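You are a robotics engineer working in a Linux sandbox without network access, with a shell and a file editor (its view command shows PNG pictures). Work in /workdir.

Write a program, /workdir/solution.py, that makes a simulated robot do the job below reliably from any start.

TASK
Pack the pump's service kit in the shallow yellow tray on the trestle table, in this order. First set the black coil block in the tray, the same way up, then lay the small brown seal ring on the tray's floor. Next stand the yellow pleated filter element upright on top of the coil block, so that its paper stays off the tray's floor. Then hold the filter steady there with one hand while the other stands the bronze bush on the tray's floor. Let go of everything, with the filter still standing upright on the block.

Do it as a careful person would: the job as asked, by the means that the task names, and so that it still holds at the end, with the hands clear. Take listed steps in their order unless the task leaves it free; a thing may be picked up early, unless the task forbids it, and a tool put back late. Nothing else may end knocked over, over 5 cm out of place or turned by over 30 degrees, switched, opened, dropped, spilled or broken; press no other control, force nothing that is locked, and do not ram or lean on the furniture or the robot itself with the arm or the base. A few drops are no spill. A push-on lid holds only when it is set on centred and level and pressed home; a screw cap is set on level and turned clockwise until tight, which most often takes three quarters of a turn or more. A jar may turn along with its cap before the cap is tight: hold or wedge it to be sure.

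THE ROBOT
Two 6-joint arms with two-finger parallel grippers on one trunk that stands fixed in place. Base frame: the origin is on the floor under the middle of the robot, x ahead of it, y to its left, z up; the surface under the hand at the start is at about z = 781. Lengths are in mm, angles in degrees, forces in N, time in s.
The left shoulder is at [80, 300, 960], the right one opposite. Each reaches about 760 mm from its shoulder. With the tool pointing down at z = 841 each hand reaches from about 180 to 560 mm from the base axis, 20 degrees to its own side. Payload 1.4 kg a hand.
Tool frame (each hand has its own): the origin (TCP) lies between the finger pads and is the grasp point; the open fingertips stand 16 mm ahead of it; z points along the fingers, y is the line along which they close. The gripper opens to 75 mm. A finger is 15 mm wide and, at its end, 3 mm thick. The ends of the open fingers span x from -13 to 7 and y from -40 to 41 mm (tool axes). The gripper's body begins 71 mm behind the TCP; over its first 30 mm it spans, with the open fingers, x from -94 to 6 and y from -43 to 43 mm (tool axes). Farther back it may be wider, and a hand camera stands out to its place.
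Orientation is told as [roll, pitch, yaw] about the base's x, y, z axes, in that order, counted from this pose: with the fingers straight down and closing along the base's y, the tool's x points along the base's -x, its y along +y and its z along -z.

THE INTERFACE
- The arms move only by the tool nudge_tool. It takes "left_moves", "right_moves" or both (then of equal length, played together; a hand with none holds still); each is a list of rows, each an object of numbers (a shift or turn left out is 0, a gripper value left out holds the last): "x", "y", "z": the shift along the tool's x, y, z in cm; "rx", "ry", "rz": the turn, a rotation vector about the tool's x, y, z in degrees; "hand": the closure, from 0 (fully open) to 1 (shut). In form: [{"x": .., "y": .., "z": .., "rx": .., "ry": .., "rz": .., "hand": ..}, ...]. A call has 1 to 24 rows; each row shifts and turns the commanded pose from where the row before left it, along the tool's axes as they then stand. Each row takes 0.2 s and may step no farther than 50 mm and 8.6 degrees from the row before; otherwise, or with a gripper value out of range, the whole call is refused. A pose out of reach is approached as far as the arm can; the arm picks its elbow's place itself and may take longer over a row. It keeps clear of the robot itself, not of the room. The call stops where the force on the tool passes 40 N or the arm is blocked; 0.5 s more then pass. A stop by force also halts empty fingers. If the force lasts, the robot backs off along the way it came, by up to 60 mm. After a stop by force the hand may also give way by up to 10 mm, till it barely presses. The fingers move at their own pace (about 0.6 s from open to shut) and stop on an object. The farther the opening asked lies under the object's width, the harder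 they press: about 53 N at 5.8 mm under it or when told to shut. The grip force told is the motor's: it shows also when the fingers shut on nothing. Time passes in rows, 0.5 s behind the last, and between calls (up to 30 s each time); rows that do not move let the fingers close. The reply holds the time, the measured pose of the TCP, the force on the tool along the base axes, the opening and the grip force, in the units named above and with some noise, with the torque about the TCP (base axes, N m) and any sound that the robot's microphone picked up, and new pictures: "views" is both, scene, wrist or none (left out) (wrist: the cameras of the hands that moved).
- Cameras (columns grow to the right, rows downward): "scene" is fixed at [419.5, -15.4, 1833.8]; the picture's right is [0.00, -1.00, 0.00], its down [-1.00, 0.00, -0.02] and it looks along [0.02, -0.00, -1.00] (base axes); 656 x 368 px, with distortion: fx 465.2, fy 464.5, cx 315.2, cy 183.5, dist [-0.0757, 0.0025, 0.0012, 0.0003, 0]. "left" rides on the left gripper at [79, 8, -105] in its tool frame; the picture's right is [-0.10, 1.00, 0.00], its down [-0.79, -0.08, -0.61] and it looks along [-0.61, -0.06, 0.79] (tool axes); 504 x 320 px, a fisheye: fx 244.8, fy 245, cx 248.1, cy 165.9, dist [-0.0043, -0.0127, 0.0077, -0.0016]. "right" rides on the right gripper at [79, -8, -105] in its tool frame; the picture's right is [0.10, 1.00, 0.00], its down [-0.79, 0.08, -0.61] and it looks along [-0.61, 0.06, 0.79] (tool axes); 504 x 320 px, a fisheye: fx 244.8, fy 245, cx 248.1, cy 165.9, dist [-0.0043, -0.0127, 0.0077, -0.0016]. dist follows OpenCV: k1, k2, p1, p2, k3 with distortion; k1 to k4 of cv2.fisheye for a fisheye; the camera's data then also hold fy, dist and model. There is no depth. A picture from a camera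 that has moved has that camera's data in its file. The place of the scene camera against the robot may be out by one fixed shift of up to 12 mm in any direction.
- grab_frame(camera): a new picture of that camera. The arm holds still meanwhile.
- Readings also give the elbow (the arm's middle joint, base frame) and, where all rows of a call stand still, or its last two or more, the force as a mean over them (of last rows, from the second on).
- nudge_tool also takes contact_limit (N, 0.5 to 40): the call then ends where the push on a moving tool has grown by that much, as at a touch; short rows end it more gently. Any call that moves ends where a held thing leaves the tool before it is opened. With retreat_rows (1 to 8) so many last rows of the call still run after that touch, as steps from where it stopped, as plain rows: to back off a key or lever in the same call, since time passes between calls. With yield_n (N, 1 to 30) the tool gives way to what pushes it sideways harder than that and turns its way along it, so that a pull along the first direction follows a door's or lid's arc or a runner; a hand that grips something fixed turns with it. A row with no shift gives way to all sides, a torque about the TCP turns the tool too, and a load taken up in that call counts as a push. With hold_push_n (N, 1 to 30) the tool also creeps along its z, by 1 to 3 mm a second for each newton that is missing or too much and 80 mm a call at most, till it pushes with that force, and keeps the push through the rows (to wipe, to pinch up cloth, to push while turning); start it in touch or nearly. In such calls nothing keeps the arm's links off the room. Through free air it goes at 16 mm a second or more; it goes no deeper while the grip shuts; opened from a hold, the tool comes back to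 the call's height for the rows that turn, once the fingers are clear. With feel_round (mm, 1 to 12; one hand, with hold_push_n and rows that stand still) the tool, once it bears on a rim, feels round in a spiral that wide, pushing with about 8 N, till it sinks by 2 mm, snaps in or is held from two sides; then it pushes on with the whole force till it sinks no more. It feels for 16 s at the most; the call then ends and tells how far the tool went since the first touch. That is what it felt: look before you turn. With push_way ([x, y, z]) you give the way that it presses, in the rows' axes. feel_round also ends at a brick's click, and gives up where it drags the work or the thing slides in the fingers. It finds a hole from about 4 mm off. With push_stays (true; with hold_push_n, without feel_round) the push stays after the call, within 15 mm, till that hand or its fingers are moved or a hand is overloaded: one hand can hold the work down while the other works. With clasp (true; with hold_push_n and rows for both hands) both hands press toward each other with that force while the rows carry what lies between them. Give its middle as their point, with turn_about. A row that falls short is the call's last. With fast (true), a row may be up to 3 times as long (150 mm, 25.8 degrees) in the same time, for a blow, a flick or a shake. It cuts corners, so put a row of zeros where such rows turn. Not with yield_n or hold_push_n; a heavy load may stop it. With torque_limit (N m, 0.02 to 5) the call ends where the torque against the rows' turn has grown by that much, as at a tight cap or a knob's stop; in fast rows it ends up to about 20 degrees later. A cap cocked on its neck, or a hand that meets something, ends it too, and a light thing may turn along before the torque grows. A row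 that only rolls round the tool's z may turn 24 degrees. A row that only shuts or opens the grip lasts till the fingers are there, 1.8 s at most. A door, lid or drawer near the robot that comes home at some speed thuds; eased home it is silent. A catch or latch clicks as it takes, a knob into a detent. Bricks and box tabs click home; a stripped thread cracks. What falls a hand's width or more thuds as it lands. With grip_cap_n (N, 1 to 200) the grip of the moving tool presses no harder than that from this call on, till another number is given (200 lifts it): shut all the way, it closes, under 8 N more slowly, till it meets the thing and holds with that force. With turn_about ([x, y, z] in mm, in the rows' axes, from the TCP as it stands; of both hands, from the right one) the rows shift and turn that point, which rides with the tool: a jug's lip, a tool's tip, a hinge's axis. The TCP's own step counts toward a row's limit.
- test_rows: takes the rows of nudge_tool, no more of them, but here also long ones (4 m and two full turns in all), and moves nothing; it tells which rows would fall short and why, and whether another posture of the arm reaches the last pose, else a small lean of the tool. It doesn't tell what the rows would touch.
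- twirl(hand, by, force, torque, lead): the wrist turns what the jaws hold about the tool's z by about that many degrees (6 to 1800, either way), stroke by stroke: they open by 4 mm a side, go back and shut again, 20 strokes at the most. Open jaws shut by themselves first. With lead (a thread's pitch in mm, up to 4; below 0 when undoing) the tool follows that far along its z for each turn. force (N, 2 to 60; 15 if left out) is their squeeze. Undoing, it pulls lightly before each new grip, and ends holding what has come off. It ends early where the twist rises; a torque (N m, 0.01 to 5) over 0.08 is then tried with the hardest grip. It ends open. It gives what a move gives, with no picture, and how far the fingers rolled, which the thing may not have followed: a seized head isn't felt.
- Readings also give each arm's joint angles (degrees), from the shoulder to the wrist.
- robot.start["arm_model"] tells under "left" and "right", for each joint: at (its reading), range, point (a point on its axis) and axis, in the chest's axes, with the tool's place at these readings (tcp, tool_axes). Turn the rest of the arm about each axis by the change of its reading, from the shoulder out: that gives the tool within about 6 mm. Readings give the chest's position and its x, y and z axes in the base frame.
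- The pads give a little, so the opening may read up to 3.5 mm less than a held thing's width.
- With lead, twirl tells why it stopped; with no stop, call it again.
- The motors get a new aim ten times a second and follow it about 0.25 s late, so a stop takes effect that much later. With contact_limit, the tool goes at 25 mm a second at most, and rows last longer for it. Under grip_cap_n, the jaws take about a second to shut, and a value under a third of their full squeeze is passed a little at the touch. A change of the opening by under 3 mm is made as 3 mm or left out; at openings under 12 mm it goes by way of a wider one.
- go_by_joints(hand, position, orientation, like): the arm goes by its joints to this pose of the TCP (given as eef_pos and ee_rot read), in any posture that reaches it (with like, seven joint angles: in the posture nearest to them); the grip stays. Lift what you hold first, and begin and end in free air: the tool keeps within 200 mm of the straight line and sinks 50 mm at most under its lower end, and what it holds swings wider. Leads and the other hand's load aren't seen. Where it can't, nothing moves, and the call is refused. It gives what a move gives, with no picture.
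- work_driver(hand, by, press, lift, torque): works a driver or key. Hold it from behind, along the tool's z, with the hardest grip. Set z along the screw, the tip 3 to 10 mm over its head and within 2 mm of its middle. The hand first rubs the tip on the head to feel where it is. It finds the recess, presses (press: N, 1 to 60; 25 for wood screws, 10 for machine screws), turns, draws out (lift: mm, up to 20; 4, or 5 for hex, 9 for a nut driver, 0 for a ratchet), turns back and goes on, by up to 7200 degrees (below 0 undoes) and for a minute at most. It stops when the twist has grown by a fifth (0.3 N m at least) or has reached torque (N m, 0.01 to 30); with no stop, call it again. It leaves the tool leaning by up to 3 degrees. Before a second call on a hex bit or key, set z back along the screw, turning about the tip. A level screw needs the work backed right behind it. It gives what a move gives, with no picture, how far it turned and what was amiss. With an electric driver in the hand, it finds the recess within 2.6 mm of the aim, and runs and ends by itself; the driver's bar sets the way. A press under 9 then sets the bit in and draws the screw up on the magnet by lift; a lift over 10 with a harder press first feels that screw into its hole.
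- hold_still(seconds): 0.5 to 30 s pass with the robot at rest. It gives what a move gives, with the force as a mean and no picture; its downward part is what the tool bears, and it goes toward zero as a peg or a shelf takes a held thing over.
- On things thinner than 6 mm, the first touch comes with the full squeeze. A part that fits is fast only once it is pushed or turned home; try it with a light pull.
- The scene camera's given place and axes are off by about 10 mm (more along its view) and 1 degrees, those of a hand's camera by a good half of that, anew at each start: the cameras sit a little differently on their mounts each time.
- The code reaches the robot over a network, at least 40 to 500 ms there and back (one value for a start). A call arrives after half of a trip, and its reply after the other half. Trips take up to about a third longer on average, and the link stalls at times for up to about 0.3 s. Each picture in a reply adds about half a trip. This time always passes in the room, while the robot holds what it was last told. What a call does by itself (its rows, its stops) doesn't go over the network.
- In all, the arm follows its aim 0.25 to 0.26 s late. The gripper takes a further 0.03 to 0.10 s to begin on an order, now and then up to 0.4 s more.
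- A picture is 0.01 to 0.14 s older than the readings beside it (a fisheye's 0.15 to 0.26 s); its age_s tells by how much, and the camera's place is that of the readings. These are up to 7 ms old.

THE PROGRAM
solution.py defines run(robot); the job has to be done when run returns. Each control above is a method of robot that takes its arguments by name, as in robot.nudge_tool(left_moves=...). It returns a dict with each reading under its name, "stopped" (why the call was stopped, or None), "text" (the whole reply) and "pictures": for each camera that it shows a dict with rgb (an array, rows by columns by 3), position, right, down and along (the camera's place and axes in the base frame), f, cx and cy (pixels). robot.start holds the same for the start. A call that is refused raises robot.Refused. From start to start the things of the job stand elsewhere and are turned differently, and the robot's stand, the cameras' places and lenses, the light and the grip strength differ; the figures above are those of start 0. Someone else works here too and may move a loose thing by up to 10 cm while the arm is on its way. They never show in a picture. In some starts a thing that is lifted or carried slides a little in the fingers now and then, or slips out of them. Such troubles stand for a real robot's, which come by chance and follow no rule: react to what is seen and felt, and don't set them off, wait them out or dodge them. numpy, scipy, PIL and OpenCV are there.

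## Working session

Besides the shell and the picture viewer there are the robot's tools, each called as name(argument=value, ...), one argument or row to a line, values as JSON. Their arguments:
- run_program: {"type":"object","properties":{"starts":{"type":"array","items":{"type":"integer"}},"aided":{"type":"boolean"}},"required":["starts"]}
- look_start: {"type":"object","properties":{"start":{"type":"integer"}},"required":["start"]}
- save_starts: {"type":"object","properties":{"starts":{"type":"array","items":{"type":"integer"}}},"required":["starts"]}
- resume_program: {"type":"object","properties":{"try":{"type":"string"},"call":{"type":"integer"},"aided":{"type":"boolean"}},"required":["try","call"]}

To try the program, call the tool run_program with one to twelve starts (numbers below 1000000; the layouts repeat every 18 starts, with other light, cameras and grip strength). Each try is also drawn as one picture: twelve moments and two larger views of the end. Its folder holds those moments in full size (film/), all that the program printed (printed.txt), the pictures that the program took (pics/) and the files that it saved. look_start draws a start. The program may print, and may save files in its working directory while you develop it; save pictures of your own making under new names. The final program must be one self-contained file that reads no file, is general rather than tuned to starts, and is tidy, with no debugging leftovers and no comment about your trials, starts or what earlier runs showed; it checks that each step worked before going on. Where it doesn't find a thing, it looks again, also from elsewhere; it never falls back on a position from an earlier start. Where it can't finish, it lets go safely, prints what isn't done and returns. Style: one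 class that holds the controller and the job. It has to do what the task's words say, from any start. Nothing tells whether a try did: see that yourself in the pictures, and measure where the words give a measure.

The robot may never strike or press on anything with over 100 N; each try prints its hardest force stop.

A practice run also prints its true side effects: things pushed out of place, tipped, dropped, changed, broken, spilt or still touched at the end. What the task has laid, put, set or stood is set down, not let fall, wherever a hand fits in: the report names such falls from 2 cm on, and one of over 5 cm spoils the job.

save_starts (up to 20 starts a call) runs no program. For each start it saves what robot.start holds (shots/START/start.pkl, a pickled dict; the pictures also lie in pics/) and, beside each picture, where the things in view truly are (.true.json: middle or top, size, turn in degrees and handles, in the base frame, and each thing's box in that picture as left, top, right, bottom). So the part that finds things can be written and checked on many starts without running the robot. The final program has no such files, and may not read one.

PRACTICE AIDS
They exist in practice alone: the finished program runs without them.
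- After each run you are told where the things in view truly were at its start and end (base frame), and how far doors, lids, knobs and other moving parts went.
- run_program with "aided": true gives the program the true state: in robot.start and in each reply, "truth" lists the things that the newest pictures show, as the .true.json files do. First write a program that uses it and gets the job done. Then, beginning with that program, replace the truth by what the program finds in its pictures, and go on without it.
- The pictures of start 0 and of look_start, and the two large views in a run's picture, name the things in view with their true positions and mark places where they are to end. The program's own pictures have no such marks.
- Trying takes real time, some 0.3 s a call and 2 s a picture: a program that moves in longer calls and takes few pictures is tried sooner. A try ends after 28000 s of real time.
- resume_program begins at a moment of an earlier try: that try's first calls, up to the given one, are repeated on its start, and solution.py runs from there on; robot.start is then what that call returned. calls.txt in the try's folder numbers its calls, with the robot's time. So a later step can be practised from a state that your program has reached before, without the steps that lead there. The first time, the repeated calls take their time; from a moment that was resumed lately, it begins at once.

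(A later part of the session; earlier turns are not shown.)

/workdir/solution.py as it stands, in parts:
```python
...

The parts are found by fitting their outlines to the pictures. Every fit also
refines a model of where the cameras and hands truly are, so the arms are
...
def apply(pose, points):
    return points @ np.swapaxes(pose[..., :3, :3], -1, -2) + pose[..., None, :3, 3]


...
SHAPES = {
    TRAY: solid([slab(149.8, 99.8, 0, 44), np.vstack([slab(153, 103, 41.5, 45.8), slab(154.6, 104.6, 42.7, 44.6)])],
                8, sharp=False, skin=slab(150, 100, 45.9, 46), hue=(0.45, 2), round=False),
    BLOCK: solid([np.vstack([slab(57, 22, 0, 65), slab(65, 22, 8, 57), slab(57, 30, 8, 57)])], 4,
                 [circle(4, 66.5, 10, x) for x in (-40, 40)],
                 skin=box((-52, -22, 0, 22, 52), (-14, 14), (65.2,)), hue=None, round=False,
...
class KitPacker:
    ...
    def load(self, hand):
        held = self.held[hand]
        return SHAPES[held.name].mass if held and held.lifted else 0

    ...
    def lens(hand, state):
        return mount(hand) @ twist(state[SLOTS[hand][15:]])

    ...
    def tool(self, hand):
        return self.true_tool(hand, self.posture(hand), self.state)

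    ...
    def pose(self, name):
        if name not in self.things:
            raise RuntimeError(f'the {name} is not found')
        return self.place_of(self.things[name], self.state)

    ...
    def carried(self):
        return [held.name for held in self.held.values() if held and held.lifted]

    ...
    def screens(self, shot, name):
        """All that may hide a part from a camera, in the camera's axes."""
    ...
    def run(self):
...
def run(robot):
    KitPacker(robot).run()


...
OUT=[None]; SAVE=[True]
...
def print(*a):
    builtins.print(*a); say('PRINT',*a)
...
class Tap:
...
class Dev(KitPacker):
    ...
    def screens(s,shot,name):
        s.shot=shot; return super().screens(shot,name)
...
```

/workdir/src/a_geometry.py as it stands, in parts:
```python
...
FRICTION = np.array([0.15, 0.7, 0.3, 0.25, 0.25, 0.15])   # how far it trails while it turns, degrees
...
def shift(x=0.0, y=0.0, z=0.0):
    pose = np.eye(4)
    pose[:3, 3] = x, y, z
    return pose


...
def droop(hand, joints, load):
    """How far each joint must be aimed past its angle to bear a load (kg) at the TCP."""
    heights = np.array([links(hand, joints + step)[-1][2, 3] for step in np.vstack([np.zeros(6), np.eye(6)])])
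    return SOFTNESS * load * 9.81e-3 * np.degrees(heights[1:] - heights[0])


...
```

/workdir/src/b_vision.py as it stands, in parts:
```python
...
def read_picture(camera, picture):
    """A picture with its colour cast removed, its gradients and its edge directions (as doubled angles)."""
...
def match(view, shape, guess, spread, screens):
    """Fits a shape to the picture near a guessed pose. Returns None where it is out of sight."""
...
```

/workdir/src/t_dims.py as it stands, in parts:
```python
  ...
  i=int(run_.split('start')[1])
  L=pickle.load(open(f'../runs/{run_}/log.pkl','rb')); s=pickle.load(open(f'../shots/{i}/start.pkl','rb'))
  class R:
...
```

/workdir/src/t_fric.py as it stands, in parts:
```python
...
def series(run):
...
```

```bash
cd /workdir/runs; for d in 007_start19 007_start24 007_start27; do echo == $d; grep -B12 -A7 "  down at" $d/out.txt | cut -c1-170 | grep -v "look scene"; done | head -230
```

```text
== 007_start19
         miss [-0.  -0.2 -4.4] [ 0.2  0.  -0.2]
      in hand: change [-0.1  0.  -0. ] [0. 0. 0.] err[3.2 5.9 1.4] yaw-0.4 tilt 0.2
    #52 look right want []: tray 0.84, filt 0.74, bush 0.50  (0.8s)
    #53 t145 r 4 rows [ 621.8 -210.5  831.2] F [  1.2   0.1 -13.9] op 59.8 60.0  
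         miss [-1.4  2.2 -5.6] [-0.5  0.4  0. ]
    #54 t146 r 4 rows [ 622.2 -212.1  831.7] F [  8.1   1.5 -14.3] op 59.8 60.0  
         miss [-1.   0.6 -5.1] [-0.4  0.3 -0.2]
    #55 t148 r 4 rows [ 622.1 -212.7  833. ] F [ -0.9   0.1 -16. ] op 59.8 60.3  
         miss [-1.1 -0.  -3.8] [-0.2  0.4 -0.2]
    #56 t152 r 20 rows [ 625.3 -213.   826.7] F [ 2.6  0.1 -5.4] op 59.8 59.7  
         miss [ 2.1 -0.3  5.9] [ 0.2 -0.1 -0.2]
    #57 t156 r 13 rows [ 624.  -212.6  823.6] F [-10.3  -1.4   2. ] op 59.8 60.4  
  down at [574.7   9.2 826.    4.4  38.3] part [ 626.8 -208.4  786.6] in tray [ 63.7 -38.5   5.3]
LET GO right
    #58 t158 r 3 rows [ 623.9 -212.8  824.1] F [ 0.7  0.1 -0. ] op 74.8 0.0  
    #59 t160 r 9 rows [ 585.4 -220.6  868.5] F [ 4.9  1.4 -1.3] op 74.8 0.1  
         miss [  3.7   2.  -10.1] [-0.2  0.  -0.5]
    #60 look right want ['coil']: tray 0.81, coil 0.73, filt 0.70, bush 0.48  (1.5s)
        coil block [ 625.6 -209.6  785.2]  err[3.6 3.4 0.7] yaw-0.5
    #61 t164 r 8 rows [ 585.4 -220.6  964.2] F [-7.4 -0.1 -1.8] op 74.8 0.0  
--
      in hand: change [-0. -0.  0.] [-0.  0. -0.] err[3.4 3.6 3.3] TILT 2 tilt 0.2
    #82 look right want []: tray 0.84, coil 0.72  (0.8s)
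      TRUTH moved seal ring [509.0, -258.0, 812.0] -> [509.0, -259.0, 799.0] tilt 2
    #83 t216 r 5 rows [ 507.2 -255.9  812.2] F [0.3 0.2 1.5] op 41.1 5.9  
         miss [0.1 1.  1. ] [0.1 0.1 0.1]
      in hand: change [-0. -0.  0.] [-0.  0. -0.] err[2.2 6.4 2.3] TILT 2 tilt 0.1
    #84 look right want []: tray 0.82, coil 0.74  (0.8s)
      TRUTH moved seal ring [509.0, -259.0, 799.0] -> [509.0, -259.0, 790.0] tilt 0
    #85 t219 r 9 rows [ 506.7 -257.2  802.6] F [-1.1  0.5  5.8] op 41.5 5.9  
         miss [-0.6 -1.   7.7] [0.3 0.  0.2]
    #86 t220 r 4 rows [ 506.8 -257.2  803.5] F [-1.  -0.2 -0.4] op 41.5 5.7  
  down at [452.1   6.  805.  -60.   30.5] part [ 510.7 -254.7  787.8] in tray [-60.7 -55.9   6.6]
LET GO right
    #87 t222 r 3 rows [ 506.6 -257.6  803.5] F [-1.7 -0.3 -0.6] op 67.3 0.1  
    #88 t224 r 9 rows [ 485.8 -228.   863.8] F [-0.5 -0.7 -2.3] op 67.3 0.0  
         miss [-0.6  0.7 -0. ] [-0.1  0.2  0.2]
    #89 look right want ['seal']: tray 0.86, seal 0.81, coil 0.67  (1.2s)
        seal ring [ 510.7 -254.7  785. ]  err[ 1.7  4.3 -0. ]
    #90 t228 r 8 rows [ 486.8 -227.5  973.6] F [-6.7 -2.8 -2.3] op 67.3 0.1  
--
    #110 look right want []: tray 0.84, coil 0.49  (0.6s)
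      TRUTH moved filter element [619.0, -214.0, 929.0] -> [620.0, -214.0, 921.0] tilt 1
    #111 t276 r 4 rows [ 620.8 -215.5  940.4] F [ 6.6  1.2 -0.4] op 57.8 18.0  
         miss [ 1.2 -0.5  3.1] [ 0.2 -0.3 -0.1]
      in hand: change [-3.6  0.5 -0.7] [-0.1  2.4 -0. ] err[5.2 4.3 1.7] TILT 1 tilt 2.2
    #112 look right want []: tray 0.83, coil 0.61  (0.6s)
      TRUTH moved filter element [620.0, -214.0, 921.0] -> [618.0, -214.0, 915.0] tilt 3
    #113 t278 r 4 rows [ 618.3 -216.2  934.5] F [ 7.   1.3 -0.8] op 57.8 18.8  
         miss [-1.7 -0.7 -3.3] [0.1 0.5 0.1]
    #114 t281 r 12 rows [ 622.3 -214.4  930.5] F [-0.   0.3  2.6] op 57.8 18.6  
         miss [2.3 1.1 8.7] [-0.3 -1.3  0. ]
    #115 t282 r 3 rows [ 621.9 -213.8  930.7] F [3.7 0.2 0.8] op 57.8 18.2  
  down at [569.9   9.1 931.7   0.3  54.8] part [ 628.8 -207.4  853.6] in tray [ 65.2 -37.4  72.5]
LET GO right
    #116 t284 r 3 rows [ 621.8 -213.7  930.5] F [4.  0.5 0.8] op 74.8 0.0  
    #117 t286 r 9 rows [ 566.8 -223.   973.9] F [5.2 1.1 0.1] op 74.8 0.0  
         miss [1.1 0.1 3.7] [ 0.1 -0.9  0.1]
    #118 look right want ['filt']: tray 0.83, filt 0.66, bush 0.54  (1.5s)
        filter element [ 629.  -207.8  850.1]  err[3.  3.2 0.4]
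    #119 t292 r 18 rows [ 322.4 -410.5  976.1] F [ 4.6 -1.2  1.5] op 74.8 0.1  
--
    #150 look left want []: tray 0.71, coil 0.63, filt 0.50  (1.0s)
      TRUTH moved bush [457.0, -170.0, 813.0] -> [457.0, -167.0, 807.0] tilt 1
    #151 t364 l 5 rows [ 455.  -165.7  818.6] F [-7.4  7.5 -0.9] op 35.0 33.4  
         miss [-2.7  1.8 -5.3] [ 0.2  0.6 -0.5]
    #152 t366 l 4 rows [ 457.6 -166.3  819.1] F [-2.7  2.9 -1. ] op 34.3 29.7  
         miss [-0.1  1.2 -4.8] [-0.1  0.4  0.1]
    #153 t367 l 4 rows [ 457.4 -167.   822.9] F [-2.   1.7 -3.5] op 34.3 29.8  
         miss [-0.3  0.4 -1.1] [0.2 0.4 0. ]
      TRUTH moved bush [458.0, -168.0, 810.0] -> [463.0, -174.0, 802.0] tilt 1
    #154 t371 l 16 rows [ 461.1 -172.4  813.8] F [ 3.1 -2.7  3.2] op 34.3 30.1  
         miss [ 3.3 -4.9  5.7] [-0.3 -1.5  0.2]
    #155 t372 l 3 rows [ 461.4 -172.2  813.8] F [ 3.9 -4.3  2.3] op 34.3 31.2  
  down at [620.3 -49.3 808.8 -15.   41.1] part [ 466.3 -174.6  786.1] in tray [-84.9  33.4   5.2]
LET GO left
    #156 t374 l 3 rows [ 461.2 -171.9  813.4] F [-1.1  1.6  1.4] op 52.4 0.0  
    #157 t376 l 9 rows [ 440.8 -129.   854.4] F [ 5.2 -6.1 -0.9] op 52.4 0.0  
         miss [  0.1   1.3 -10.5] [0.1 0.9 0.1]
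    #158 look left want ['bush']: tray 0.88, coil 0.69, bush 0.67, filt 0.57, seal 0.56  (2.6s)
        bush [ 466.9 -173.5  785. ]  err[3.9 0.5 0.3]
    #159 t382 l 9 rows [ 440.3 -127.4  974.4] F [-7.7  7.2 -2.4] op 52.4 0.0  
== 007_start24
      in hand: change [ 0.  -0.1  0. ] [ 0.  -0.  -0.1] err[5.  3.9 0. ] yaw0.5 tilt 0.2
    #45 look right want []: tray 0.86, bush 0.50  (1.0s)
      TRUTH moved coil block [394.0, -219.0, 843.0] -> [396.0, -218.0, 827.0] tilt 0
    #46 t144 r 5 rows [ 397.  -220.3  829.2] F [ 1.   0.4 -8.5] op 59.8 58.8  
         miss [2.1 0.6 0.4] [-0.2 -0.2  0. ]
      in hand: change [0.  0.  0.1] [-0.  -0.1  0. ] err[6.  4.3 0.8] yaw0.6 tilt 0.3
    #47 look right want []: tray 0.86, bush 0.49  (0.9s)
      TRUTH moved coil block [396.0, -218.0, 827.0] -> [396.0, -218.0, 817.0] tilt 0
    #48 t148 r 9 rows [ 395.7 -219.7  819.1] F [ 2.2  0.4 -1.6] op 59.8 58.8  
         miss [0.9 1.  6.2] [-0.2 -0.2 -0.1]
    #49 t150 r 5 rows [ 395.3 -219.9  819. ] F [-1.6 -0.7  0.8] op 59.8 58.6  
  down at [352.5  14.3 823.5  -4.5  19.7] part [ 401.9 -213.   786. ] in tray [-57.8 -37.2   5.2]
LET GO right
    #50 t152 r 3 rows [ 395.1 -220.2  819. ] F [-0.6 -0.3 -0.1] op 75.0 0.1  
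    #51 t155 r 9 rows [ 378.9 -222.2  885.3] F [ 0.5 -0.6 -2.7] op 75.0 0.1  
         miss [6.3 2.5 0.8] [-0.5 -1.7  0.2]
    #52 look right want ['coil']: tray 0.91, coil 0.88, bush 0.49, seal 0.42  (1.7s)
        coil block [ 400.9 -213.1  785. ]  err[4.9 4.9 0.5] yaw0.5
    #53 t159 r 7 rows [ 376.  -222.7  972. ] F [ 0.2 -0.5 -2.4] op 75.0 0.0  
--
         miss [-1.7  2.3 -5.4] [ 0.3  0.6 -0.3]
      TRUTH moved seal ring [381.0, -124.0, 795.0] -> [383.0, -128.0, 800.0] tilt 1
    #76 t213 l 4 rows [ 374.7 -138.   820.8] F [ 2.1 -2.3 -1.6] op 40.1 10.2  
         miss [ 0.7 -2.  -0.1] [-0.1 -0.2  0.2]
      in hand: change [-0. -0.  0.] [-0. -0. -0.] err[ 3.1  4.5 -0.2] TILT 1 tilt 0.2
    #77 look left want []: tray 0.86, coil 0.60  (0.5s)
      TRUTH moved seal ring [383.0, -128.0, 800.0] -> [382.0, -127.0, 790.0] tilt 0
    #78 t218 l 16 rows [ 373.3 -137.2  808.6] F [ 4.6 -5.1  6.6] op 40.1 9.2  
         miss [-0.5 -0.5  3.2] [ 0.1 -0.   0.2]
    #79 t220 l 7 rows [ 373.8 -136.8  807.8] F [ 2.4 -2.1  8.9] op 40.1 9.2  
         miss [-0.  -0.1  8.4] [-0.  -0.1  0.2]
    #80 t222 l 5 rows [ 374.4 -136.6  809.2] F [ 1.1 -0.8  2.5] op 40.1 9.6  
  down at [535.4 -52.4 802.4 -30.2  21.4] part [ 386.  -121.5  782.7] in tray [-59.4  54.9   1.8]
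LET GO left
    #81 t224 l 3 rows [ 379.6 -138.3  810.3] F [ 3.8 -3.9  2.4] op 67.2 0.2  
    #82 t226 l 9 rows [ 371.3 -108.6  866.2] F [ 3.9 -5.  -0.2] op 67.2 0.1  
         miss [-3.2  3.4 -8.1] [1.  1.1 0. ]
    #83 look left want ['seal']: tray 0.87, seal 0.83, coil 0.63  (1.2s)
        seal ring [ 386.3 -120.1  785. ]  err[ 4.3  6.9 -0. ]
    #84 t231 l 9 rows [ 369.1 -104.6  970. ] F [-7.6  8.2 -3.8] op 67.2 0.1  
--
      in hand: change [-0.3  0.1  0.2] [ 0.3 -0.2  0. ] err[4.7 3.9 4.9] TILT 1 tilt 0.5
    #105 look left want []: tray 0.66  (0.3s)
      TRUTH moved filter element [396.0, -216.0, 934.0] -> [395.0, -216.0, 917.0] tilt 1
    #106 t281 l 5 rows [ 383.7 -216.9  952.3] F [ 0.7 -0.5  1.5] op 57.8 16.9  
         miss [-0.6 -0.8  3.7] [ 0.  -0.5  0.6]
    #107 t283 l 4 rows [ 384.5 -215.9  947.6] F [-3.9  4.6 -0.9] op 57.8 16.9  
         miss [ 0.1  0.3 -1. ] [-0.   0.  -0.2]
      in hand: change [ 0.1 -0.  -0.2] [0.  0.3 0. ] err[6.1 2.6 7.2] TILT 1 tilt 0.4
    #108 look left want []: tray 0.80, coil 0.49  (0.5s)
    #109 t287 l 9 rows [ 387.  -218.9  945.7] F [0.3 0.  2.3] op 57.8 17.5  
         miss [ 1.4 -2.8 11.4] [-0.2 -1.5  0.4]
    #110 t288 l 4 rows [ 386.9 -219.1  946.5] F [ 2.3 -3.5  0.1] op 57.8 17.0  
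  down at [618.2 -56.5 933.3 -15.2  70. ] part [ 403.  -218.8  858.3] in tray [-58.4 -43.4  77.5]
LET GO left
    #111 t290 l 3 rows [ 386.4 -219.4  946.4] F [ 1.  -1.4 -0.4] op 74.8 0.0  
    #112 t292 l 9 rows [ 364.8 -157.9  968.9] F [ 3.8 -5.6 -0.5] op 74.8 0.1  
         miss [-0.6 -0.9  0.7] [-0.3 -0.2 -0.1]
    #113 look left want ['filt']: tray 0.74, filt 0.59, coil 0.38  (1.5s)
        filter element [ 404.  -219.3  849.9]  err[5.  3.7 0.1]
    #114 t296 l 4 rows [ 364.3 -156.7  987.3] F [-0.9  0.1 -3.6] op 74.8 0.0  
--
         miss [ 0.8 -2.2  1.8] [ 0.2 -0.3  0.2]
      in hand: change [-1.7 -0.1  3.3] [ 0.2  4.4 -0. ] err[3.6 6.2 4.2] tilt 4.1
    #147 look left want []: tray 0.78, filt 0.73, coil 0.59  (0.9s)
      TRUTH moved bush [506.0, -149.0, 813.0] -> [502.0, -153.0, 802.0] tilt 1
    #148 t386 l 4 rows [ 496.6 -151.9  825.2] F [ 6.3 -6.1 -2.8] op 35.5 35.4  
         miss [-1.8 -2.4 -4.4] [ 0.7 -0.   0.2]
    #149 t387 l 4 rows [ 496.7 -148.   827.2] F [ 7.7 -6.5 -3.4] op 35.5 35.6  
         miss [-1.7  1.5 -2.3] [ 0.4  0.  -0.2]
      TRUTH moved bush [502.0, -149.0, 804.0] -> [507.0, -153.0, 803.0] tilt 2
    #150 t391 l 14 rows [ 499.8 -153.3  824. ] F [-0.8  1.2  1.9] op 35.5 35.2  
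         miss [ 1.5 -3.8 10.3] [-0.4 -1.1  0.5]
    #151 t392 l 3 rows [ 500.  -153.   824.3] F [-1.5  1.   0.6] op 35.5 35.5  
  down at [633.3 -44.5 812.7 -30.1  49.5] part [ 511.7 -145.4  790.9] in tray [61.8 10.3  9.9]
LET GO left
    #152 t394 l 3 rows [ 499.8 -153.   824.1] F [ 1.9 -1.4  0.9] op 51.4 0.1  
    #153 t397 l 9 rows [ 485.  -101.4  860.8] F [ 4.5 -3.9 -1.7] op 51.4 0.1  
         miss [-1.1 -0.  -7.7] [ 0.7  0.4 -0.5]
    #154 look left want ['bush']: tray 0.80, bush 0.64, filt 0.63, coil 0.47  (2.6s)
        bush [ 512.1 -145.5  785.1]  err[5.1 7.5 0.3]
    #155 t402 l 9 rows [ 483.4 -101.3  981.5] F [-7.5  5.3 -2.2] op 51.4 0.0  
== 007_start27
         miss [ 3.1 -0.6 -3.3] [ 0.1 -0.1 -0.2]
    #51 t150 l 4 rows [ 430.3 -117.8  826. ] F [  8.2 -12.5 -12.1] op 59.8 59.6  
         miss [ 0.6  0.8 -6.4] [-0.1 -0.  -0.2]
    #52 t151 l 4 rows [ 427.7 -115.8  827.1] F [ -1.1   1.8 -15.1] op 59.8 59.8  
         miss [-1.9  2.6 -5.5] [-0.7  0.5  0.3]
      TRUTH moved coil block [421.0, -120.0, 819.0] -> [425.0, -127.0, 828.0] tilt 1
    #53 t153 l 4 rows [ 431.6 -122.5  835.9] F [ -0.3   0.8 -14.1] op 59.8 59.8  
         miss [ 1.8 -4.   3.6] [ 0.7 -0.4 -0.4]
      TRUTH moved coil block [425.0, -127.0, 828.0] -> [426.0, -129.0, 819.0] tilt 1
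    #54 t157 l 19 rows [ 432.8 -124.   825.3] F [-0.4 -0.8 -5.1] op 59.8 59.9  
         miss [ 2.9 -5.3  8.9] [ 0.6 -0.8 -0.1]
    #55 t160 l 10 rows [ 432.9 -123.7  822.9] F [-5.   7.5  1.5] op 59.8 60.1  
  down at [572.1 -49.7 826.3  50.   37.9] part [ 429.7 -137.1  788.5] in tray [-55.6  31.    7.2]
LET GO left
    #56 t162 l 3 rows [ 432.7 -123.3  823.1] F [ 0.5 -0.4 -0.2] op 75.0 0.1  
    #57 t164 l 9 rows [ 392.6 -118.1  862.3] F [ 4.1 -6.4 -1.3] op 75.0 0.0  
         miss [  2.    4.2 -16.7] [-1.4  0.2  0.3]
    #58 look left want ['coil']: tray 0.89, coil 0.81, bush 0.60  (1.2s)
        coil block [ 429.1 -136.2  785.4]  err[ 2.1 -6.2  0.9] yaw-0.6
    #59 t169 l 9 rows [383.9 -99.1 965.3] F [-4.6  9.  -3. ] op 75.0 0.0  
--
      in hand: change [0. 0. 0.] [-0.  0.  0.] err[ 3.9 -5.1 -0.8] tilt 0.1
    #77 look left want []: tray 0.80, coil 0.67, bush 0.49  (0.7s)
      TRUTH moved seal ring [405.0, 104.0, 815.0] -> [405.0, 104.0, 796.0] tilt 0
    #78 t220 l 5 rows [403.  111.1 806.9] F [-0.5  0.1  2.1] op 41.4 5.7  
         miss [ 0.2  0.7 -0.9] [-0.1  0.1 -0.1]
      in hand: change [0. 0. 0.] [-0.  0.  0.] err[ 5.2 -3.3 -0.9] tilt 0.2
    #79 look left want []: tray 0.79, coil 0.62, bush 0.53  (0.7s)
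      TRUTH moved seal ring [405.0, 104.0, 796.0] -> [406.0, 103.0, 786.0] tilt 0
    #80 t224 l 9 rows [403.3 110.2 796.8] F [-0.2  0.4  5.9] op 41.4 6.2  
         miss [ 0.2 -0.2  5.2] [-0.1  0.  -0. ]
    #81 t225 l 4 rows [402.8 110.4 797.2] F [-2.9  2.2 -0.3] op 41.4 6.2  
  down at [398.5 -29.8 797.7  -0.4   9.6] part [409.7 100.1 780.5] in tray [-71.9 269.   -0.9]
LET GO left
    #82 t227 l 3 rows [404.7 111.3 797.6] F [ 1.6 -0.6  0.3] op 67.2 0.1  
    #83 t230 l 9 rows [393.2 115.1 865. ] F [ 0.4  0.5 -3. ] op 67.2 0.0  
         miss [-0.4 -2.2 -1.4] [0.  0.2 0.2]
    #84 look left want ['seal']: seal 0.86, tray 0.83, bush 0.64, coil 0.63, filt 0.36  (1.8s)
        seal ring [410.2  99.6 781. ]  err[ 4.2 -4.4  0. ]
    #85 t234 l 8 rows [392.3 115.3 973.7] F [-4.3  2.8 -1.3] op 67.2 0.1  
--
    #107 t289 r 5 rows [ 480.9 -208.   809.2] F [-0.2  0.7  1.8] op 40.3 9.2  
         miss [-1.5 -1.7 -2.2] [0.3 0.2 0.2]
    #108 t290 r 4 rows [ 479.6 -207.1  808.7] F [-2.6 -1.4 -0.4] op 40.3 9.0  
         miss [-2.8 -0.8 -2.8] [ 0.4 -0.2 -0.2]
    #109 t292 r 4 rows [ 482.9 -205.7  811.4] F [-1.1 -0.7 -0.3] op 40.3 9.1  
         miss [ 0.5  0.6 -0.1] [ 0.1  0.1 -0.1]
      in hand: change [0. 0. 0.] [-0. -0. -0.] err[ 2.  -4.7  0.2] TILT 1 tilt 0.2
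    #110 look right want []: tray 0.89, coil 0.81  (0.5s)
      TRUTH moved seal ring [483.0, -203.0, 800.0] -> [480.0, -204.0, 790.0] tilt 0
    #111 t296 r 11 rows [ 480.  -207.1  800.9] F [0.7 0.6 6.6] op 40.3 9.6  
         miss [-2.3 -1.3  5.9] [ 0.4  0.1 -0.1]
    #112 t297 r 4 rows [ 480.2 -207.9  801.2] F [5.  2.1 0.4] op 40.3 9.3  
  down at [431.9  11.9 804.5 -89.6  20.5] part [ 482.4 -210.5  785.3] in tray [ -2.2 -42.1   4.2]
LET GO right
    #113 t299 r 3 rows [ 474.6 -209.   801.3] F [3.4 1.6 1.5] op 67.2 0.1  
    #114 t301 r 9 rows [ 467.8 -187.6  862.6] F [ 0.4 -0.4 -2.8] op 67.2 0.1  
         miss [-2.7 -2.2 -4.6] [ 0.4 -0.1 -0.2]
    #115 look right want ['seal']: tray 0.88, coil 0.85, seal 0.83  (1.2s)
        seal ring [ 480.2 -209.8  785. ]  err[ 3.2 -5.8  0. ]
    #116 t306 r 10 rows [ 388.7 -209.4  970.3] F [3.3 0.4 0. ] op 67.2 0.0  
--
      in hand: change [2.7 0.3 2.2] [0.1 0.  0. ] err[ 4.3 -6.7  6.4] TILT 2 tilt 0.9
```

```bash
cd /workdir; cp solution.py dev/sol007.py; ls runs/007_start26 | grep -v jpg; cat runs/007_start26/printed.txt | tail; cat > src/t_inhand_dump.py <<'E'
import sys,pickle,os,builtins
exec(open('../dev/sol007.py').read())
SAVE[0]=False
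def unpack(r):
    r=dict(r)
    if r.get('pictures'): r['pictures']={c:{**p,'rgb':cv2.imdecode(p['rgb'],1)} for c,p in r['pictures'].items()}
    return r
class Rep:
    class Refused(Exception): pass
    def __init__(s,L): s.L=L; s.i=0; s.start=unpack(L[0][2])
    def __getattr__(s,name):
        def call(**kw):
            s.i+=1; n,k,r=s.L[s.i]
            assert n==name and set(k)==set(kw),(s.i,n,name)
            return unpack(r)
        return call
for run_ in sys.argv[1:]:
    L=pickle.load(open(f'../runs/{run_}/log.pkl','rb')); OUT[0]=open(f'/tmp/rep_{run_}.txt','w'); D=[]
    class X(Dev):
        def look_at_hand(s,view,shot):
            h=shot.camera; held=s.held[h]
            if held and held.lifted:
                if not hasattr(held,'first'): held.first=held.grip.copy()
                errs=[apply(s.pose(n),SHAPES[n].middle[None])[0]-s.robot.truth[n]['centre'] for n in s.things if n not in s.carried() and n in s.robot.truth]
                D.append(dict(run=run_,call=s.robot.n,name=held.name,hand=h,grip=held.grip.copy(),first=held.first,lens=s.lens(h,s.state),tool=s.tool(h),screens=s.screens(shot,held.name),pic=L[s.robot.n][2]['pictures'][h],truth=s.robot.truth[held.name],bias=np.median(errs,0)))
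            super().look_at_hand(view,shot)
    try: X(Tap(Rep(L))).run()
    except Exception as e: builtins.print(run_,'ended',repr(e))
    pickle.dump(D,open(f'../dev/inhand_{run_}.pkl','wb')); builtins.print(run_,len(D),flush=True)
E
cd src; export OMP_NUM_THREADS=1; nohup python t_inhand_dump.py 007_start18 007_start19 007_start21 007_start26 007_start28 007_start30 > /tmp/d1.txt 2>&1 &
cd /workdir/src; nohup python t_inhand_dump.py 007_start23 007_start24 007_start27 007_start29 007_start32 007_start34 > /tmp/d2.txt 2>&1 &
sleep 240; cat /tmp/d1.txt /tmp/d2.txt
```

```text
calls.txt
film
film.png
log.pkl
out.txt
pics
printed.txt
solution.py
Trying again: the bush has left the fingers.
The kit is packed.
The kit is packed.
007_start18 18
The kit is packed.
007_start19 12
Trying again: the filter element has left the fingers.
Trying again: the filter element has left the fingers.
Trying again: the bush has left the fingers.
The kit is packed.
007_start23 15
```

```bash
cd /workdir/src; cat t_fric.py; cat dev_draw.py
```

```text
import sys,pickle
exec(open('a_geometry.py').read())
np.set_printoptions(precision=2,suppress=True,linewidth=220)
def P(r,h): return frame(Rotation.from_euler('xyz',r[h+'_ee_rot'],degrees=True).as_matrix()@np.diag([-1,1,-1]),r[h+'_eef_pos'])
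def series(run):
    log=pickle.load(open(run+'/log.pkl','rb'))
    cmd={h:P(log[0][2],h) for h in SIDE}; out=[]; last={h:joints_for(h,cmd[h]) for h in SIDE}
    for n,(name,kw,r) in enumerate(log):
        if name!='nudge_tool' or isinstance(r,str): continue
        h='left' if 'left_moves' in kw else 'right'; qs=[joints_for(h,cmd[h])]
        for row in kw[h+'_moves']:
            v=np.array([row.get(k,0) for k in('x','y','z','rx','ry','rz')],float); cmd[h]=cmd[h]@twist(np.r_[v[:3]*10,np.radians(v[3:])]); qs.append(joints_for(h,cmd[h]))
        if r['stopped']: cmd[h]=P(r,h)
        q=joints_for(h,P(r,h))
        out.append(Record(n=n,h=h,q=q,qs=np.array(qs),dq=q-last[h],e=joints_for(h,cmd[h])-q,ec=cmd[h][:3,3]-P(r,h)[:3,3],r=r,kw=kw)); last[h]=q
    return out
if __name__=='__main__':
    for o in series(sys.argv[1]):
        if int(sys.argv[2])<=o.n<=int(sys.argv[3]): print(o.n,o.h[0],'cmd-meas',o.e,'moved',o.dq.round(1),o.ec.round(1),'tau',weight_torques(o.h,o.q,0).round(1))
def overlay(K, view, shot, scale=2, gamma=0.7):
    im = cv2.resize(np.uint8(255*(view.rgb/255.)**gamma), None, fx=scale, fy=scale, interpolation=cv2.INTER_CUBIC)
    eye = K.eye(shot, K.state)
    items = [(n, K.pose(n), (0,255,0)) for n in K.things if n not in K.carried()]
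    items += [(h.name, K.tool(k) @ h.grip, (0,255,255)) for k, h in K.held.items() if h and h.lifted]
    for n, pose, col in items:
        e = outline(view, SHAPES[n], inv(eye) @ pose, K.screens(shot, n))
        if e:
            for u in e.pixels: cv2.circle(im, (int((u[0]+.5)*scale), int((u[1]+.5)*scale)), 1 if scale>1 else 0, col, -1 if scale<3 else 1)
    return im
```

```bash
cd /workdir/src; cat > t_bear.py <<'E'
import re,glob
exec(open('t_fric.py').read().split("if __name__")[0])
for run in sys.argv[1:]:
    S={o.n:o for o in series('../runs/'+run)}; name=None; cur=None
    for l in open('../runs/'+run+'/out.txt'):
        if l.startswith('GRASP'): hand=l.split()[1]; part={**globals().get('part',{}),hand:' '.join(l.split()[2:])}
        if l.startswith('SET DOWN'): cur=[]; hand=l.split()[2]
        m=re.match(r'    #(\d+) t',l)
        if m and cur is not None: cur.append(S[int(m.group(1))])
        if l.startswith('PRINT'): cur=None
        if l.startswith('  down at'):
            z=cur[-1].r[hand+'_eef_pos'][2]; mass=SHAPES[part[hand]].mass; row=[]
            for o in cur[:-1]:
                d=droop(hand,o.q,1)/FRICTION; b=d@(o.e/FRICTION)/(d@d); row.append('%d:%.2f'%(o.r[hand+'_eef_pos'][2]-z,mass-b))
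            print(run[-2:],part[hand][:4],'sig %.2f'%(1/norm(d)),' '.join(row[-9:])); cur=None
E
python t_bear.py $(cd ../runs; ls -d 007*) | sort -k2,2 -s; cat /tmp/d1.txt /tmp/d2.txt | grep 007
```

```text
18 bush sig 0.04 24:-0.05 29:-0.05 19:0.00 10:0.01 13:0.03 0:-0.07 0:0.12
18 bush sig 0.05 159:-0.03 25:0.01 20:-0.03 10:-0.14 0:0.08
19 bush sig 0.03 65:0.06 72:0.02 22:-0.00 3:-0.03 12:-0.02 4:0.07 5:0.06 9:-0.04 0:0.17
23 bush sig 0.03 100:0.06 106:0.02 25:-0.00 5:-0.00 0:0.07 0:0.18 -1:0.10
24 bush sig 0.03 61:0.07 69:0.06 29:-0.01 3:0.07 9:0.05 0:0.00 2:0.04 0:0.09
26 bush sig 0.03 69:0.06 28:-0.04 18:0.14 1:0.06 2:0.01 8:-0.07 5:0.03 9:0.07 0:0.09
27 bush sig 0.03 28:-0.01 22:-0.05 10:0.01 11:-0.07 0:-0.04
27 bush sig 0.12 24:-0.15 21:0.41 1:-0.06 3:-0.07 9:0.09 -5:0.32 16:1.29 2:0.55 0:0.24
28 bush sig 0.04 62:0.02 67:-0.03 28:-0.12 5:-0.10 6:-0.06 10:0.05 0:-0.06
29 bush sig 0.05 64:0.10 72:-0.01 20:0.12 5:-0.05 11:-0.04 0:0.06 -1:0.06
30 bush sig 0.05 66:0.06 71:0.01 29:0.00 10:0.04 0:-0.05
32 bush sig 0.03 299:0.00 304:0.02 305:0.07 25:-0.01 4:0.08 9:0.02 4:-0.03 10:-0.05 0:0.07
34 bush sig 0.04 65:0.06 68:0.11 29:-0.04 7:0.01 7:0.06 9:-0.04 0:-0.07 -1:-0.01
18 coil sig 0.08 70:-0.13 67:-0.20 29:-0.01 10:-0.16 1:-0.16
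19 coil sig 0.04 121:-0.04 136:0.02 31:-0.21 9:-0.23 8:-0.16 7:-0.15 8:-0.11 9:-0.12 3:-0.28
21 coil sig 0.04 71:-0.04 78:0.02 31:-0.14 14:-0.13 5:-0.06 9:-0.03 12:-0.03 3:-0.12
23 coil sig 0.05 69:-0.04 67:-0.08 24:-0.16 9:-0.11 15:-0.19 12:-0.13 2:-0.28
24 coil sig 0.12 68:-0.38 65:-0.47 25:-0.46 10:-0.41 0:-0.55
26 coil sig 0.09 66:0.05 57:-0.08 26:-0.07 18:-0.24 8:-0.06 1:-0.11
27 coil sig 0.05 19:-0.24 5:-0.18 6:-0.18 5:-0.16 6:-0.17 3:-0.08 4:-0.21 13:-0.26 2:-0.23
28 coil sig 0.05 65:-0.07 70:-0.21 26:-0.25 9:-0.28 1:-0.29
29 coil sig 0.04 76:0.12 78:0.20 21:-0.01 13:-0.06 5:0.04 17:0.02 12:0.09 3:-0.00
30 coil sig 0.06 64:0.00 54:-0.13 23:-0.04 10:-0.10 2:-0.01
32 coil sig 0.07 71:0.04 69:0.18 33:0.16 13:0.21 2:-0.03 1:-0.35
34 coil sig 0.13 72:-0.44 65:-0.47 25:-0.51 8:-0.44 8:-0.43 9:-0.39 0:-0.59
18 filt sig 0.02 0:0.37 0:0.51 0:0.68 1:0.21 0:0.20 0:0.25 0:0.34 -1:0.44 -1:0.46
19 filt sig 0.03 32:-0.03 17:-0.11 9:-0.12 3:-0.14 0:-0.08
21 filt sig 0.03 22:0.03 25:-0.07 2:-0.01 1:0.07 3:0.02 3:-0.08 6:-0.00 0:0.17
23 filt sig 0.02 24:-0.03 17:-0.05 3:-0.01 1:-0.01 3:-0.01 0:0.03
24 filt sig 0.02 29:0.08 27:-0.02 23:-0.04 5:-0.02 1:0.01 0:0.03
26 filt sig 0.02 26:-0.00 28:-0.08 14:-0.06 8:-0.05 0:-0.02
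27 filt sig 0.02 13:0.06 20:-0.03 6:-0.09 0:0.02
28 filt sig 0.02 20:0.07 20:-0.05 5:-0.09 0:0.01
29 filt sig 0.02 21:0.08 23:0.02 8:0.03 1:-0.00 0:0.11
30 filt sig 0.03 46:-0.05 64:-0.05 21:-0.04 3:-0.03 0:0.14
30 filt sig 0.04 25:0.06 18:-0.06 8:0.01 9:0.01 0:0.05
32 filt sig 0.03 21:0.04 20:-0.02 5:-0.12 6:-0.07 0:-0.00
34 filt sig 0.03 0:0.06 10:0.05 7:0.33 1:0.24 1:0.33 1:0.02 15:0.01 13:0.05 0:0.04
18 seal sig 0.10 48:-0.14 49:-0.04 29:0.10 12:0.03 0:0.06 -1:-0.02
18 seal sig 0.10 1:0.33 1:-0.03 3:-0.36 8:-0.06 1:-0.04 3:-0.09 5:-0.21 8:-0.18 0:0.38
19 seal sig 0.07 86:-0.04 83:-0.03 83:-0.03 22:-0.03 8:-0.09 0:-0.22
21 seal sig 0.07 102:-0.07 103:-0.07 26:-0.03 9:-0.12 0:-0.22
21 seal sig 0.12 103:0.09 106:-0.21 106:-0.14 24:0.12 7:0.19 0:0.57
23 seal sig 0.04 86:0.06 88:0.00 23:-0.05 4:-0.02 5:0.01 10:-0.03 0:-0.20
24 seal sig 0.07 83:-0.02 84:0.10 26:-0.04 5:-0.10 6:-0.09 11:-0.03 0:-0.10 -1:-0.20
26 seal sig 0.13 42:-0.37 48:0.03 28:0.19 10:0.06 0:0.27 -1:0.59
26 seal sig 0.11 89:0.09 81:0.01 27:0.15 9:0.17 0:0.16 -1:0.12
27 seal sig 0.13 28:0.26 9:0.45 0:0.93
27 seal sig 0.12 108:0.11 102:0.14 103:0.17 22:0.45 8:0.33 7:0.07 10:0.25 0:0.78
28 seal sig 0.10 81:-0.01 86:-0.08 25:0.06 8:0.01 0:0.04
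29 seal sig 0.04 96:0.05 85:0.04 25:0.06 11:0.02 0:-0.04 -1:-0.18
30 seal sig 0.14 44:-0.26 49:0.09 27:0.23 9:0.16 0:0.65
30 seal sig 0.09 145:0.08 146:0.07 26:-0.09 11:0.07 0:0.06 -1:-0.01
32 seal sig 0.08 42:-0.20 42:-0.05 22:0.04 8:0.24 0:0.82
32 seal sig 0.12 107:0.04 103:-0.01 102:-0.10 24:0.07 9:0.12 0:0.20
34 seal sig 0.13 141:-0.19 143:0.07 143:0.07 20:0.18 5:0.18 6:0.05 0:0.28
007_start18 18
007_start19 12
007_start23 15
```

```bash
sleep 420; cat /tmp/d1.txt /tmp/d2.txt | grep 007
```

```text
007_start18 18
007_start19 12
007_start21 13
007_start23 15
007_start24 12
007_start27 18
007_start29 12
```

```bash
cd /workdir/src; cat > t_inhand.py <<'E'
import sys,pickle,glob,time
exec(open('a_geometry.py').read()+open('b_vision.py').read())
np.set_printoptions(precision=1,suppress=True,linewidth=220)
D=[d for f in sorted(glob.glob('../dev/inhand_*.pkl')) for d in pickle.load(open(f,'rb'))]
def view_of(d): return read_picture(d['hand'],{**d['pic'],'rgb':cv2.imdecode(d['pic']['rgb'],1)})
def err(d,grip): return apply(d['tool']@grip,SHAPES[d['name']].middle[None])[0]-d['truth']['centre']-d['bias']
def spread_of(grip,z=5):
    spread = np.diag([4, 0.7, z, 0.01, 0.08, 0.01]); spread[0, 4] = -inv(grip)[2, 3] * spread[4, 4]; return spread
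if __name__=='__main__':
  for d in D:
    if d['name']!=sys.argv[1]: continue
    v=view_of(d); out=[]
    for slide in eval(sys.argv[2]):
        g=d['first']@shift(z=-slide); f=match(v,SHAPES[d['name']],inv(d['lens'])@g,spread_of(g,3),d['screens'])
        out.append('%.2f/%.1f z%5.1f'%(f.score,f.share,err(d,d['lens']@f.pose)[2]) if f else '   -   ')
    print(d['run'][-2:],'%3d'%d['call'],'first',err(d,d['first']),' | '.join(out))
E
export OMP_NUM_THREADS=1; python t_inhand.py "filter element" "(0,8,16,24,32)"; python t_inhand.py bush "(0,5,10)"
```

```text
18 130 first [-2.1 -0.6 26. ] 0.30/0.7 z 28.5 | 0.38/0.6 z 19.4 | 0.68/0.7 z  2.9 | 0.56/0.5 z  0.2 | 0.54/0.5 z -0.3
18 135 first [-0.5 -3.8 24.1] 0.45/0.7 z 20.0 | 0.49/0.6 z 17.3 | 0.55/0.6 z  1.1 | 0.47/0.5 z -0.1 | 0.52/0.5 z -2.0
18 141 first [-0.1 -0.7 23.3] 0.53/0.6 z 16.6 | 0.53/0.6 z 11.6 | 0.59/0.5 z  0.7 | 0.57/0.5 z  0.2 | 0.45/0.5 z -6.2
19 106 first [ 0.6 -0.2  0.6] 0.71/0.8 z  1.7 | 0.64/0.8 z  2.2 | 0.40/0.7 z -4.6 | 0.27/0.6 z-16.4 | 0.22/0.6 z-26.9
19 110 first [ 1.8 -1.2  1.4] 0.68/0.8 z  2.8 | 0.69/0.8 z  1.5 | 0.27/0.7 z -5.2 | 0.20/0.6 z-19.7 | 0.07/0.6 z-32.3
19 112 first [ 0.9 -0.8  0.3] 0.69/0.8 z  1.6 | 0.68/0.8 z  1.6 | 0.30/0.7 z -5.8 | 0.27/0.5 z-19.6 | 0.29/0.5 z-26.5
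21 127 first [1.4 0.8 2.3] 0.64/0.8 z  2.7 | 0.50/0.8 z -2.1 | 0.61/0.8 z -3.9 | 0.06/0.7 z-23.2 | 0.08/0.7 z-27.9
21 131 first [-0.6  0.5  0.1] 0.62/0.8 z  1.3 | 0.63/0.8 z  1.1 | 0.60/0.9 z -6.6 | 0.05/0.7 z-23.8 | 0.09/0.6 z-31.6
21 135 first [2.3 1.2 2.1] 0.68/0.8 z  2.4 | 0.67/0.8 z  2.1 | 0.60/0.8 z -3.6 | 0.09/0.6 z-22.0 | 0.13/0.6 z-32.7
23 100 first [ 1.9 -1.3  1.2] 0.76/0.7 z  2.5 | 0.61/0.7 z -2.1 | 0.46/0.7 z -6.0 | 0.32/0.5 z-22.1 | 0.31/0.5 z-29.3
23 120 first [ 2.8 -0.   0.6] 0.76/0.7 z  1.9 | 0.76/0.7 z  1.8 | 0.44/0.7 z -6.9 | 0.34/0.5 z-25.1 | 0.36/0.5 z-30.4
23 141 first [2.  0.3 0.3] 0.74/0.6 z  2.0 | 0.59/0.7 z -3.6 | 0.48/0.6 z -7.0 | 0.38/0.5 z-27.9 | 0.37/0.5 z-30.5
23 145 first [2.9 0.1 3.1] 0.73/0.6 z  4.8 | 0.59/0.6 z  3.1 | 0.40/0.6 z -4.2 | 0.30/0.5 z-20.8 | 0.32/0.5 z-28.2
23 147 first [2.5 0.4 4.5] 0.72/0.6 z  6.2 | 0.49/0.7 z  0.9 | 0.50/0.6 z -3.2 | 0.33/0.5 z-20.5 | 0.36/0.5 z-28.2
24 100 first [0.3 2.8 0.5] 0.68/0.6 z  1.8 | 0.53/0.6 z -3.4 | 0.39/0.6 z -8.8 | 0.32/0.5 z-22.6 | 0.34/0.5 z-32.3
24 105 first [ 0.6 -2.   3. ] 0.67/0.6 z  4.1 | 0.50/0.6 z -0.4 | 0.43/0.6 z -4.2 | 0.25/0.5 z-21.0 | 0.29/0.5 z-29.3
24 108 first [ 1.8 -2.9  5.6] 0.63/0.6 z  6.7 | 0.43/0.6 z -0.9 | 0.46/0.6 z -1.5 | 0.25/0.5 z-18.4 | 0.28/0.5 z-25.6
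27 136 first [ 2.2 -0.7 -0.5] 0.58/0.5 z  1.0 | 0.48/0.5 z -3.2 | 0.36/0.5 z-16.8 | 0.30/0.5 z-23.5 | 0.29/0.5 z-33.9
27 140 first [-1.4  0.4 -0.2] 0.55/0.4 z  3.5 | 0.49/0.5 z -2.0 | 0.27/0.5 z-16.5 | 0.23/0.5 z-23.6 | 0.27/0.5 z-34.3
27 142 first [ 1.1  1.2 -0. ] 0.52/0.5 z  4.3 | 0.47/0.5 z -1.8 | 0.29/0.5 z-16.9 | 0.26/0.5 z-24.2 | 0.25/0.5 z-34.8
29 100 first [3.9 2.9 1.1] 0.60/0.5 z  2.5 | 0.61/0.5 z -1.6 | 0.45/0.6 z -6.5 | 0.31/0.5 z-23.0 | 0.43/0.5 z-35.4
29 104 first [ 1.4 -0.1 -1.9] 0.59/0.5 z -0.5 | 0.58/0.5 z -4.1 | 0.40/0.5 z -9.7 | 0.36/0.5 z-24.0 | 0.35/0.5 z-32.2
29 106 first [ 0.8  1.2 -2.1] 0.62/0.5 z -0.0 | 0.62/0.5 z -4.8 | 0.43/0.5 z-10.3 | 0.33/0.5 z-24.7 | 0.35/0.5 z-37.3
18 167 first [-1.8  1.8 -1. ] 0.60/0.8 z -0.8 | 0.64/0.8 z -1.1 | 0.64/0.8 z -2.8
18 171 first [-2.   0.5 -1.4] 0.76/0.8 z -1.0 | 0.76/0.8 z -1.1 | 0.63/0.8 z -3.4
18 174 first [-1.5  0.6 -1.7] 0.76/0.8 z -1.2 | 0.76/0.8 z -1.2 | 0.65/0.8 z -3.7
18 198 first [-1.   0.6  0.2] 0.73/0.8 z  0.5 | 0.76/0.8 z -1.7 | 0.76/0.8 z -1.6
18 221 first [-0.2  2.3 -1. ] 0.77/0.8 z -1.2 | 0.79/0.8 z -1.6 | 0.76/0.8 z -2.3
18 224 first [0.9 1.2 1.1] 0.76/0.8 z  0.5 | 0.77/0.8 z  0.3 | 0.75/0.8 z -0.1
19 142 first [-0.4  1.  -0.4] 0.42/0.8 z -0.5 | 0.42/0.8 z -0.1 | 0.43/0.7 z -0.9
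19 147 first [ 0.2 -0.8 -1.5] 0.69/0.5 z -2.0 | 0.70/0.5 z -2.0 | 0.61/0.5 z -4.1
19 150 first [ 2.4 -0.2  0.9] 0.72/0.4 z  2.7 | 0.72/0.4 z  1.7 | 0.75/0.4 z -0.9
21 172 first [ 1.7 -0.3  0.2] 0.37/0.8 z  1.5 | 0.68/0.8 z  1.0 | 0.64/0.8 z -0.3
23 179 first [-0.3 -0.  -0.7] 0.81/0.7 z -0.9 | 0.81/0.7 z -1.0 | 0.78/0.7 z -3.3
23 215 first [0.3 1.5 0.4] 0.59/0.8 z  0.1 | 0.66/0.8 z -0.2 | 0.62/0.8 z -0.0
23 220 first [-4.2 -3.4 -1. ] 0.70/0.8 z -1.5 | 0.72/0.8 z -2.3 | 0.71/0.8 z -2.5
23 222 first [ 2.3 -2.7 -0.1] 0.69/0.4 z -0.5 | 0.69/0.4 z -1.1 | 0.70/0.4 z -1.5
24 139 first [-2.9  2.7 -0.5] 0.41/0.8 z -0.0 | 0.63/0.8 z -1.8 | 0.63/0.8 z -1.8
24 144 first [-1.8 -1.3 -2. ] 0.61/0.8 z -1.5 | 0.60/0.8 z -2.4 | 0.62/0.8 z -2.9
24 147 first [ 0.6 -0.1 -0.5] 0.69/0.5 z  3.6 | 0.40/0.3 z  3.3 | 0.63/0.5 z -2.2
27 166 first [ 2.3 -1.1 -0.2] 0.63/0.8 z  1.1 | 0.64/0.8 z  1.3 | 0.57/0.8 z -1.2
27 170 first [ 1.8 -0.4  1. ] 0.55/0.8 z  1.8 | 0.55/0.8 z  1.7 | 0.63/0.8 z  0.4
27 172 first [ 1.1  0.4 -0.7] 0.63/0.8 z -0.5 | 0.63/0.8 z -0.5 | 0.62/0.8 z -3.2
27 196 first [ 0.2  0.5 -0.1] 0.83/0.7 z  0.9 | 0.83/0.7 z  0.8 | 0.83/0.7 z -2.2
27 215 first [-0.3 -1.6 -1.6] 0.72/0.7 z -1.5 | 0.72/0.7 z -1.9 | 0.74/0.7 z -3.8
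27 220 first [ 0.4 -0.1 -0.8] 0.73/0.7 z -2.3 | 0.73/0.7 z -2.5 | 0.73/0.7 z -2.7
29 135 first [2.5 1.  0.3] 0.67/0.8 z  0.6 | 0.70/0.7 z -0.4 | 0.73/0.8 z -1.3
29 140 first [ 0.9  2.9 -2.5] 0.74/0.6 z -3.5 | 0.73/0.6 z -3.8 | 0.74/0.6 z -4.3
29 143 first [-0.6 -0.3  0.9] 0.72/0.4 z  0.5 | 0.75/0.4 z -0.0 | 0.74/0.4 z -0.7
```

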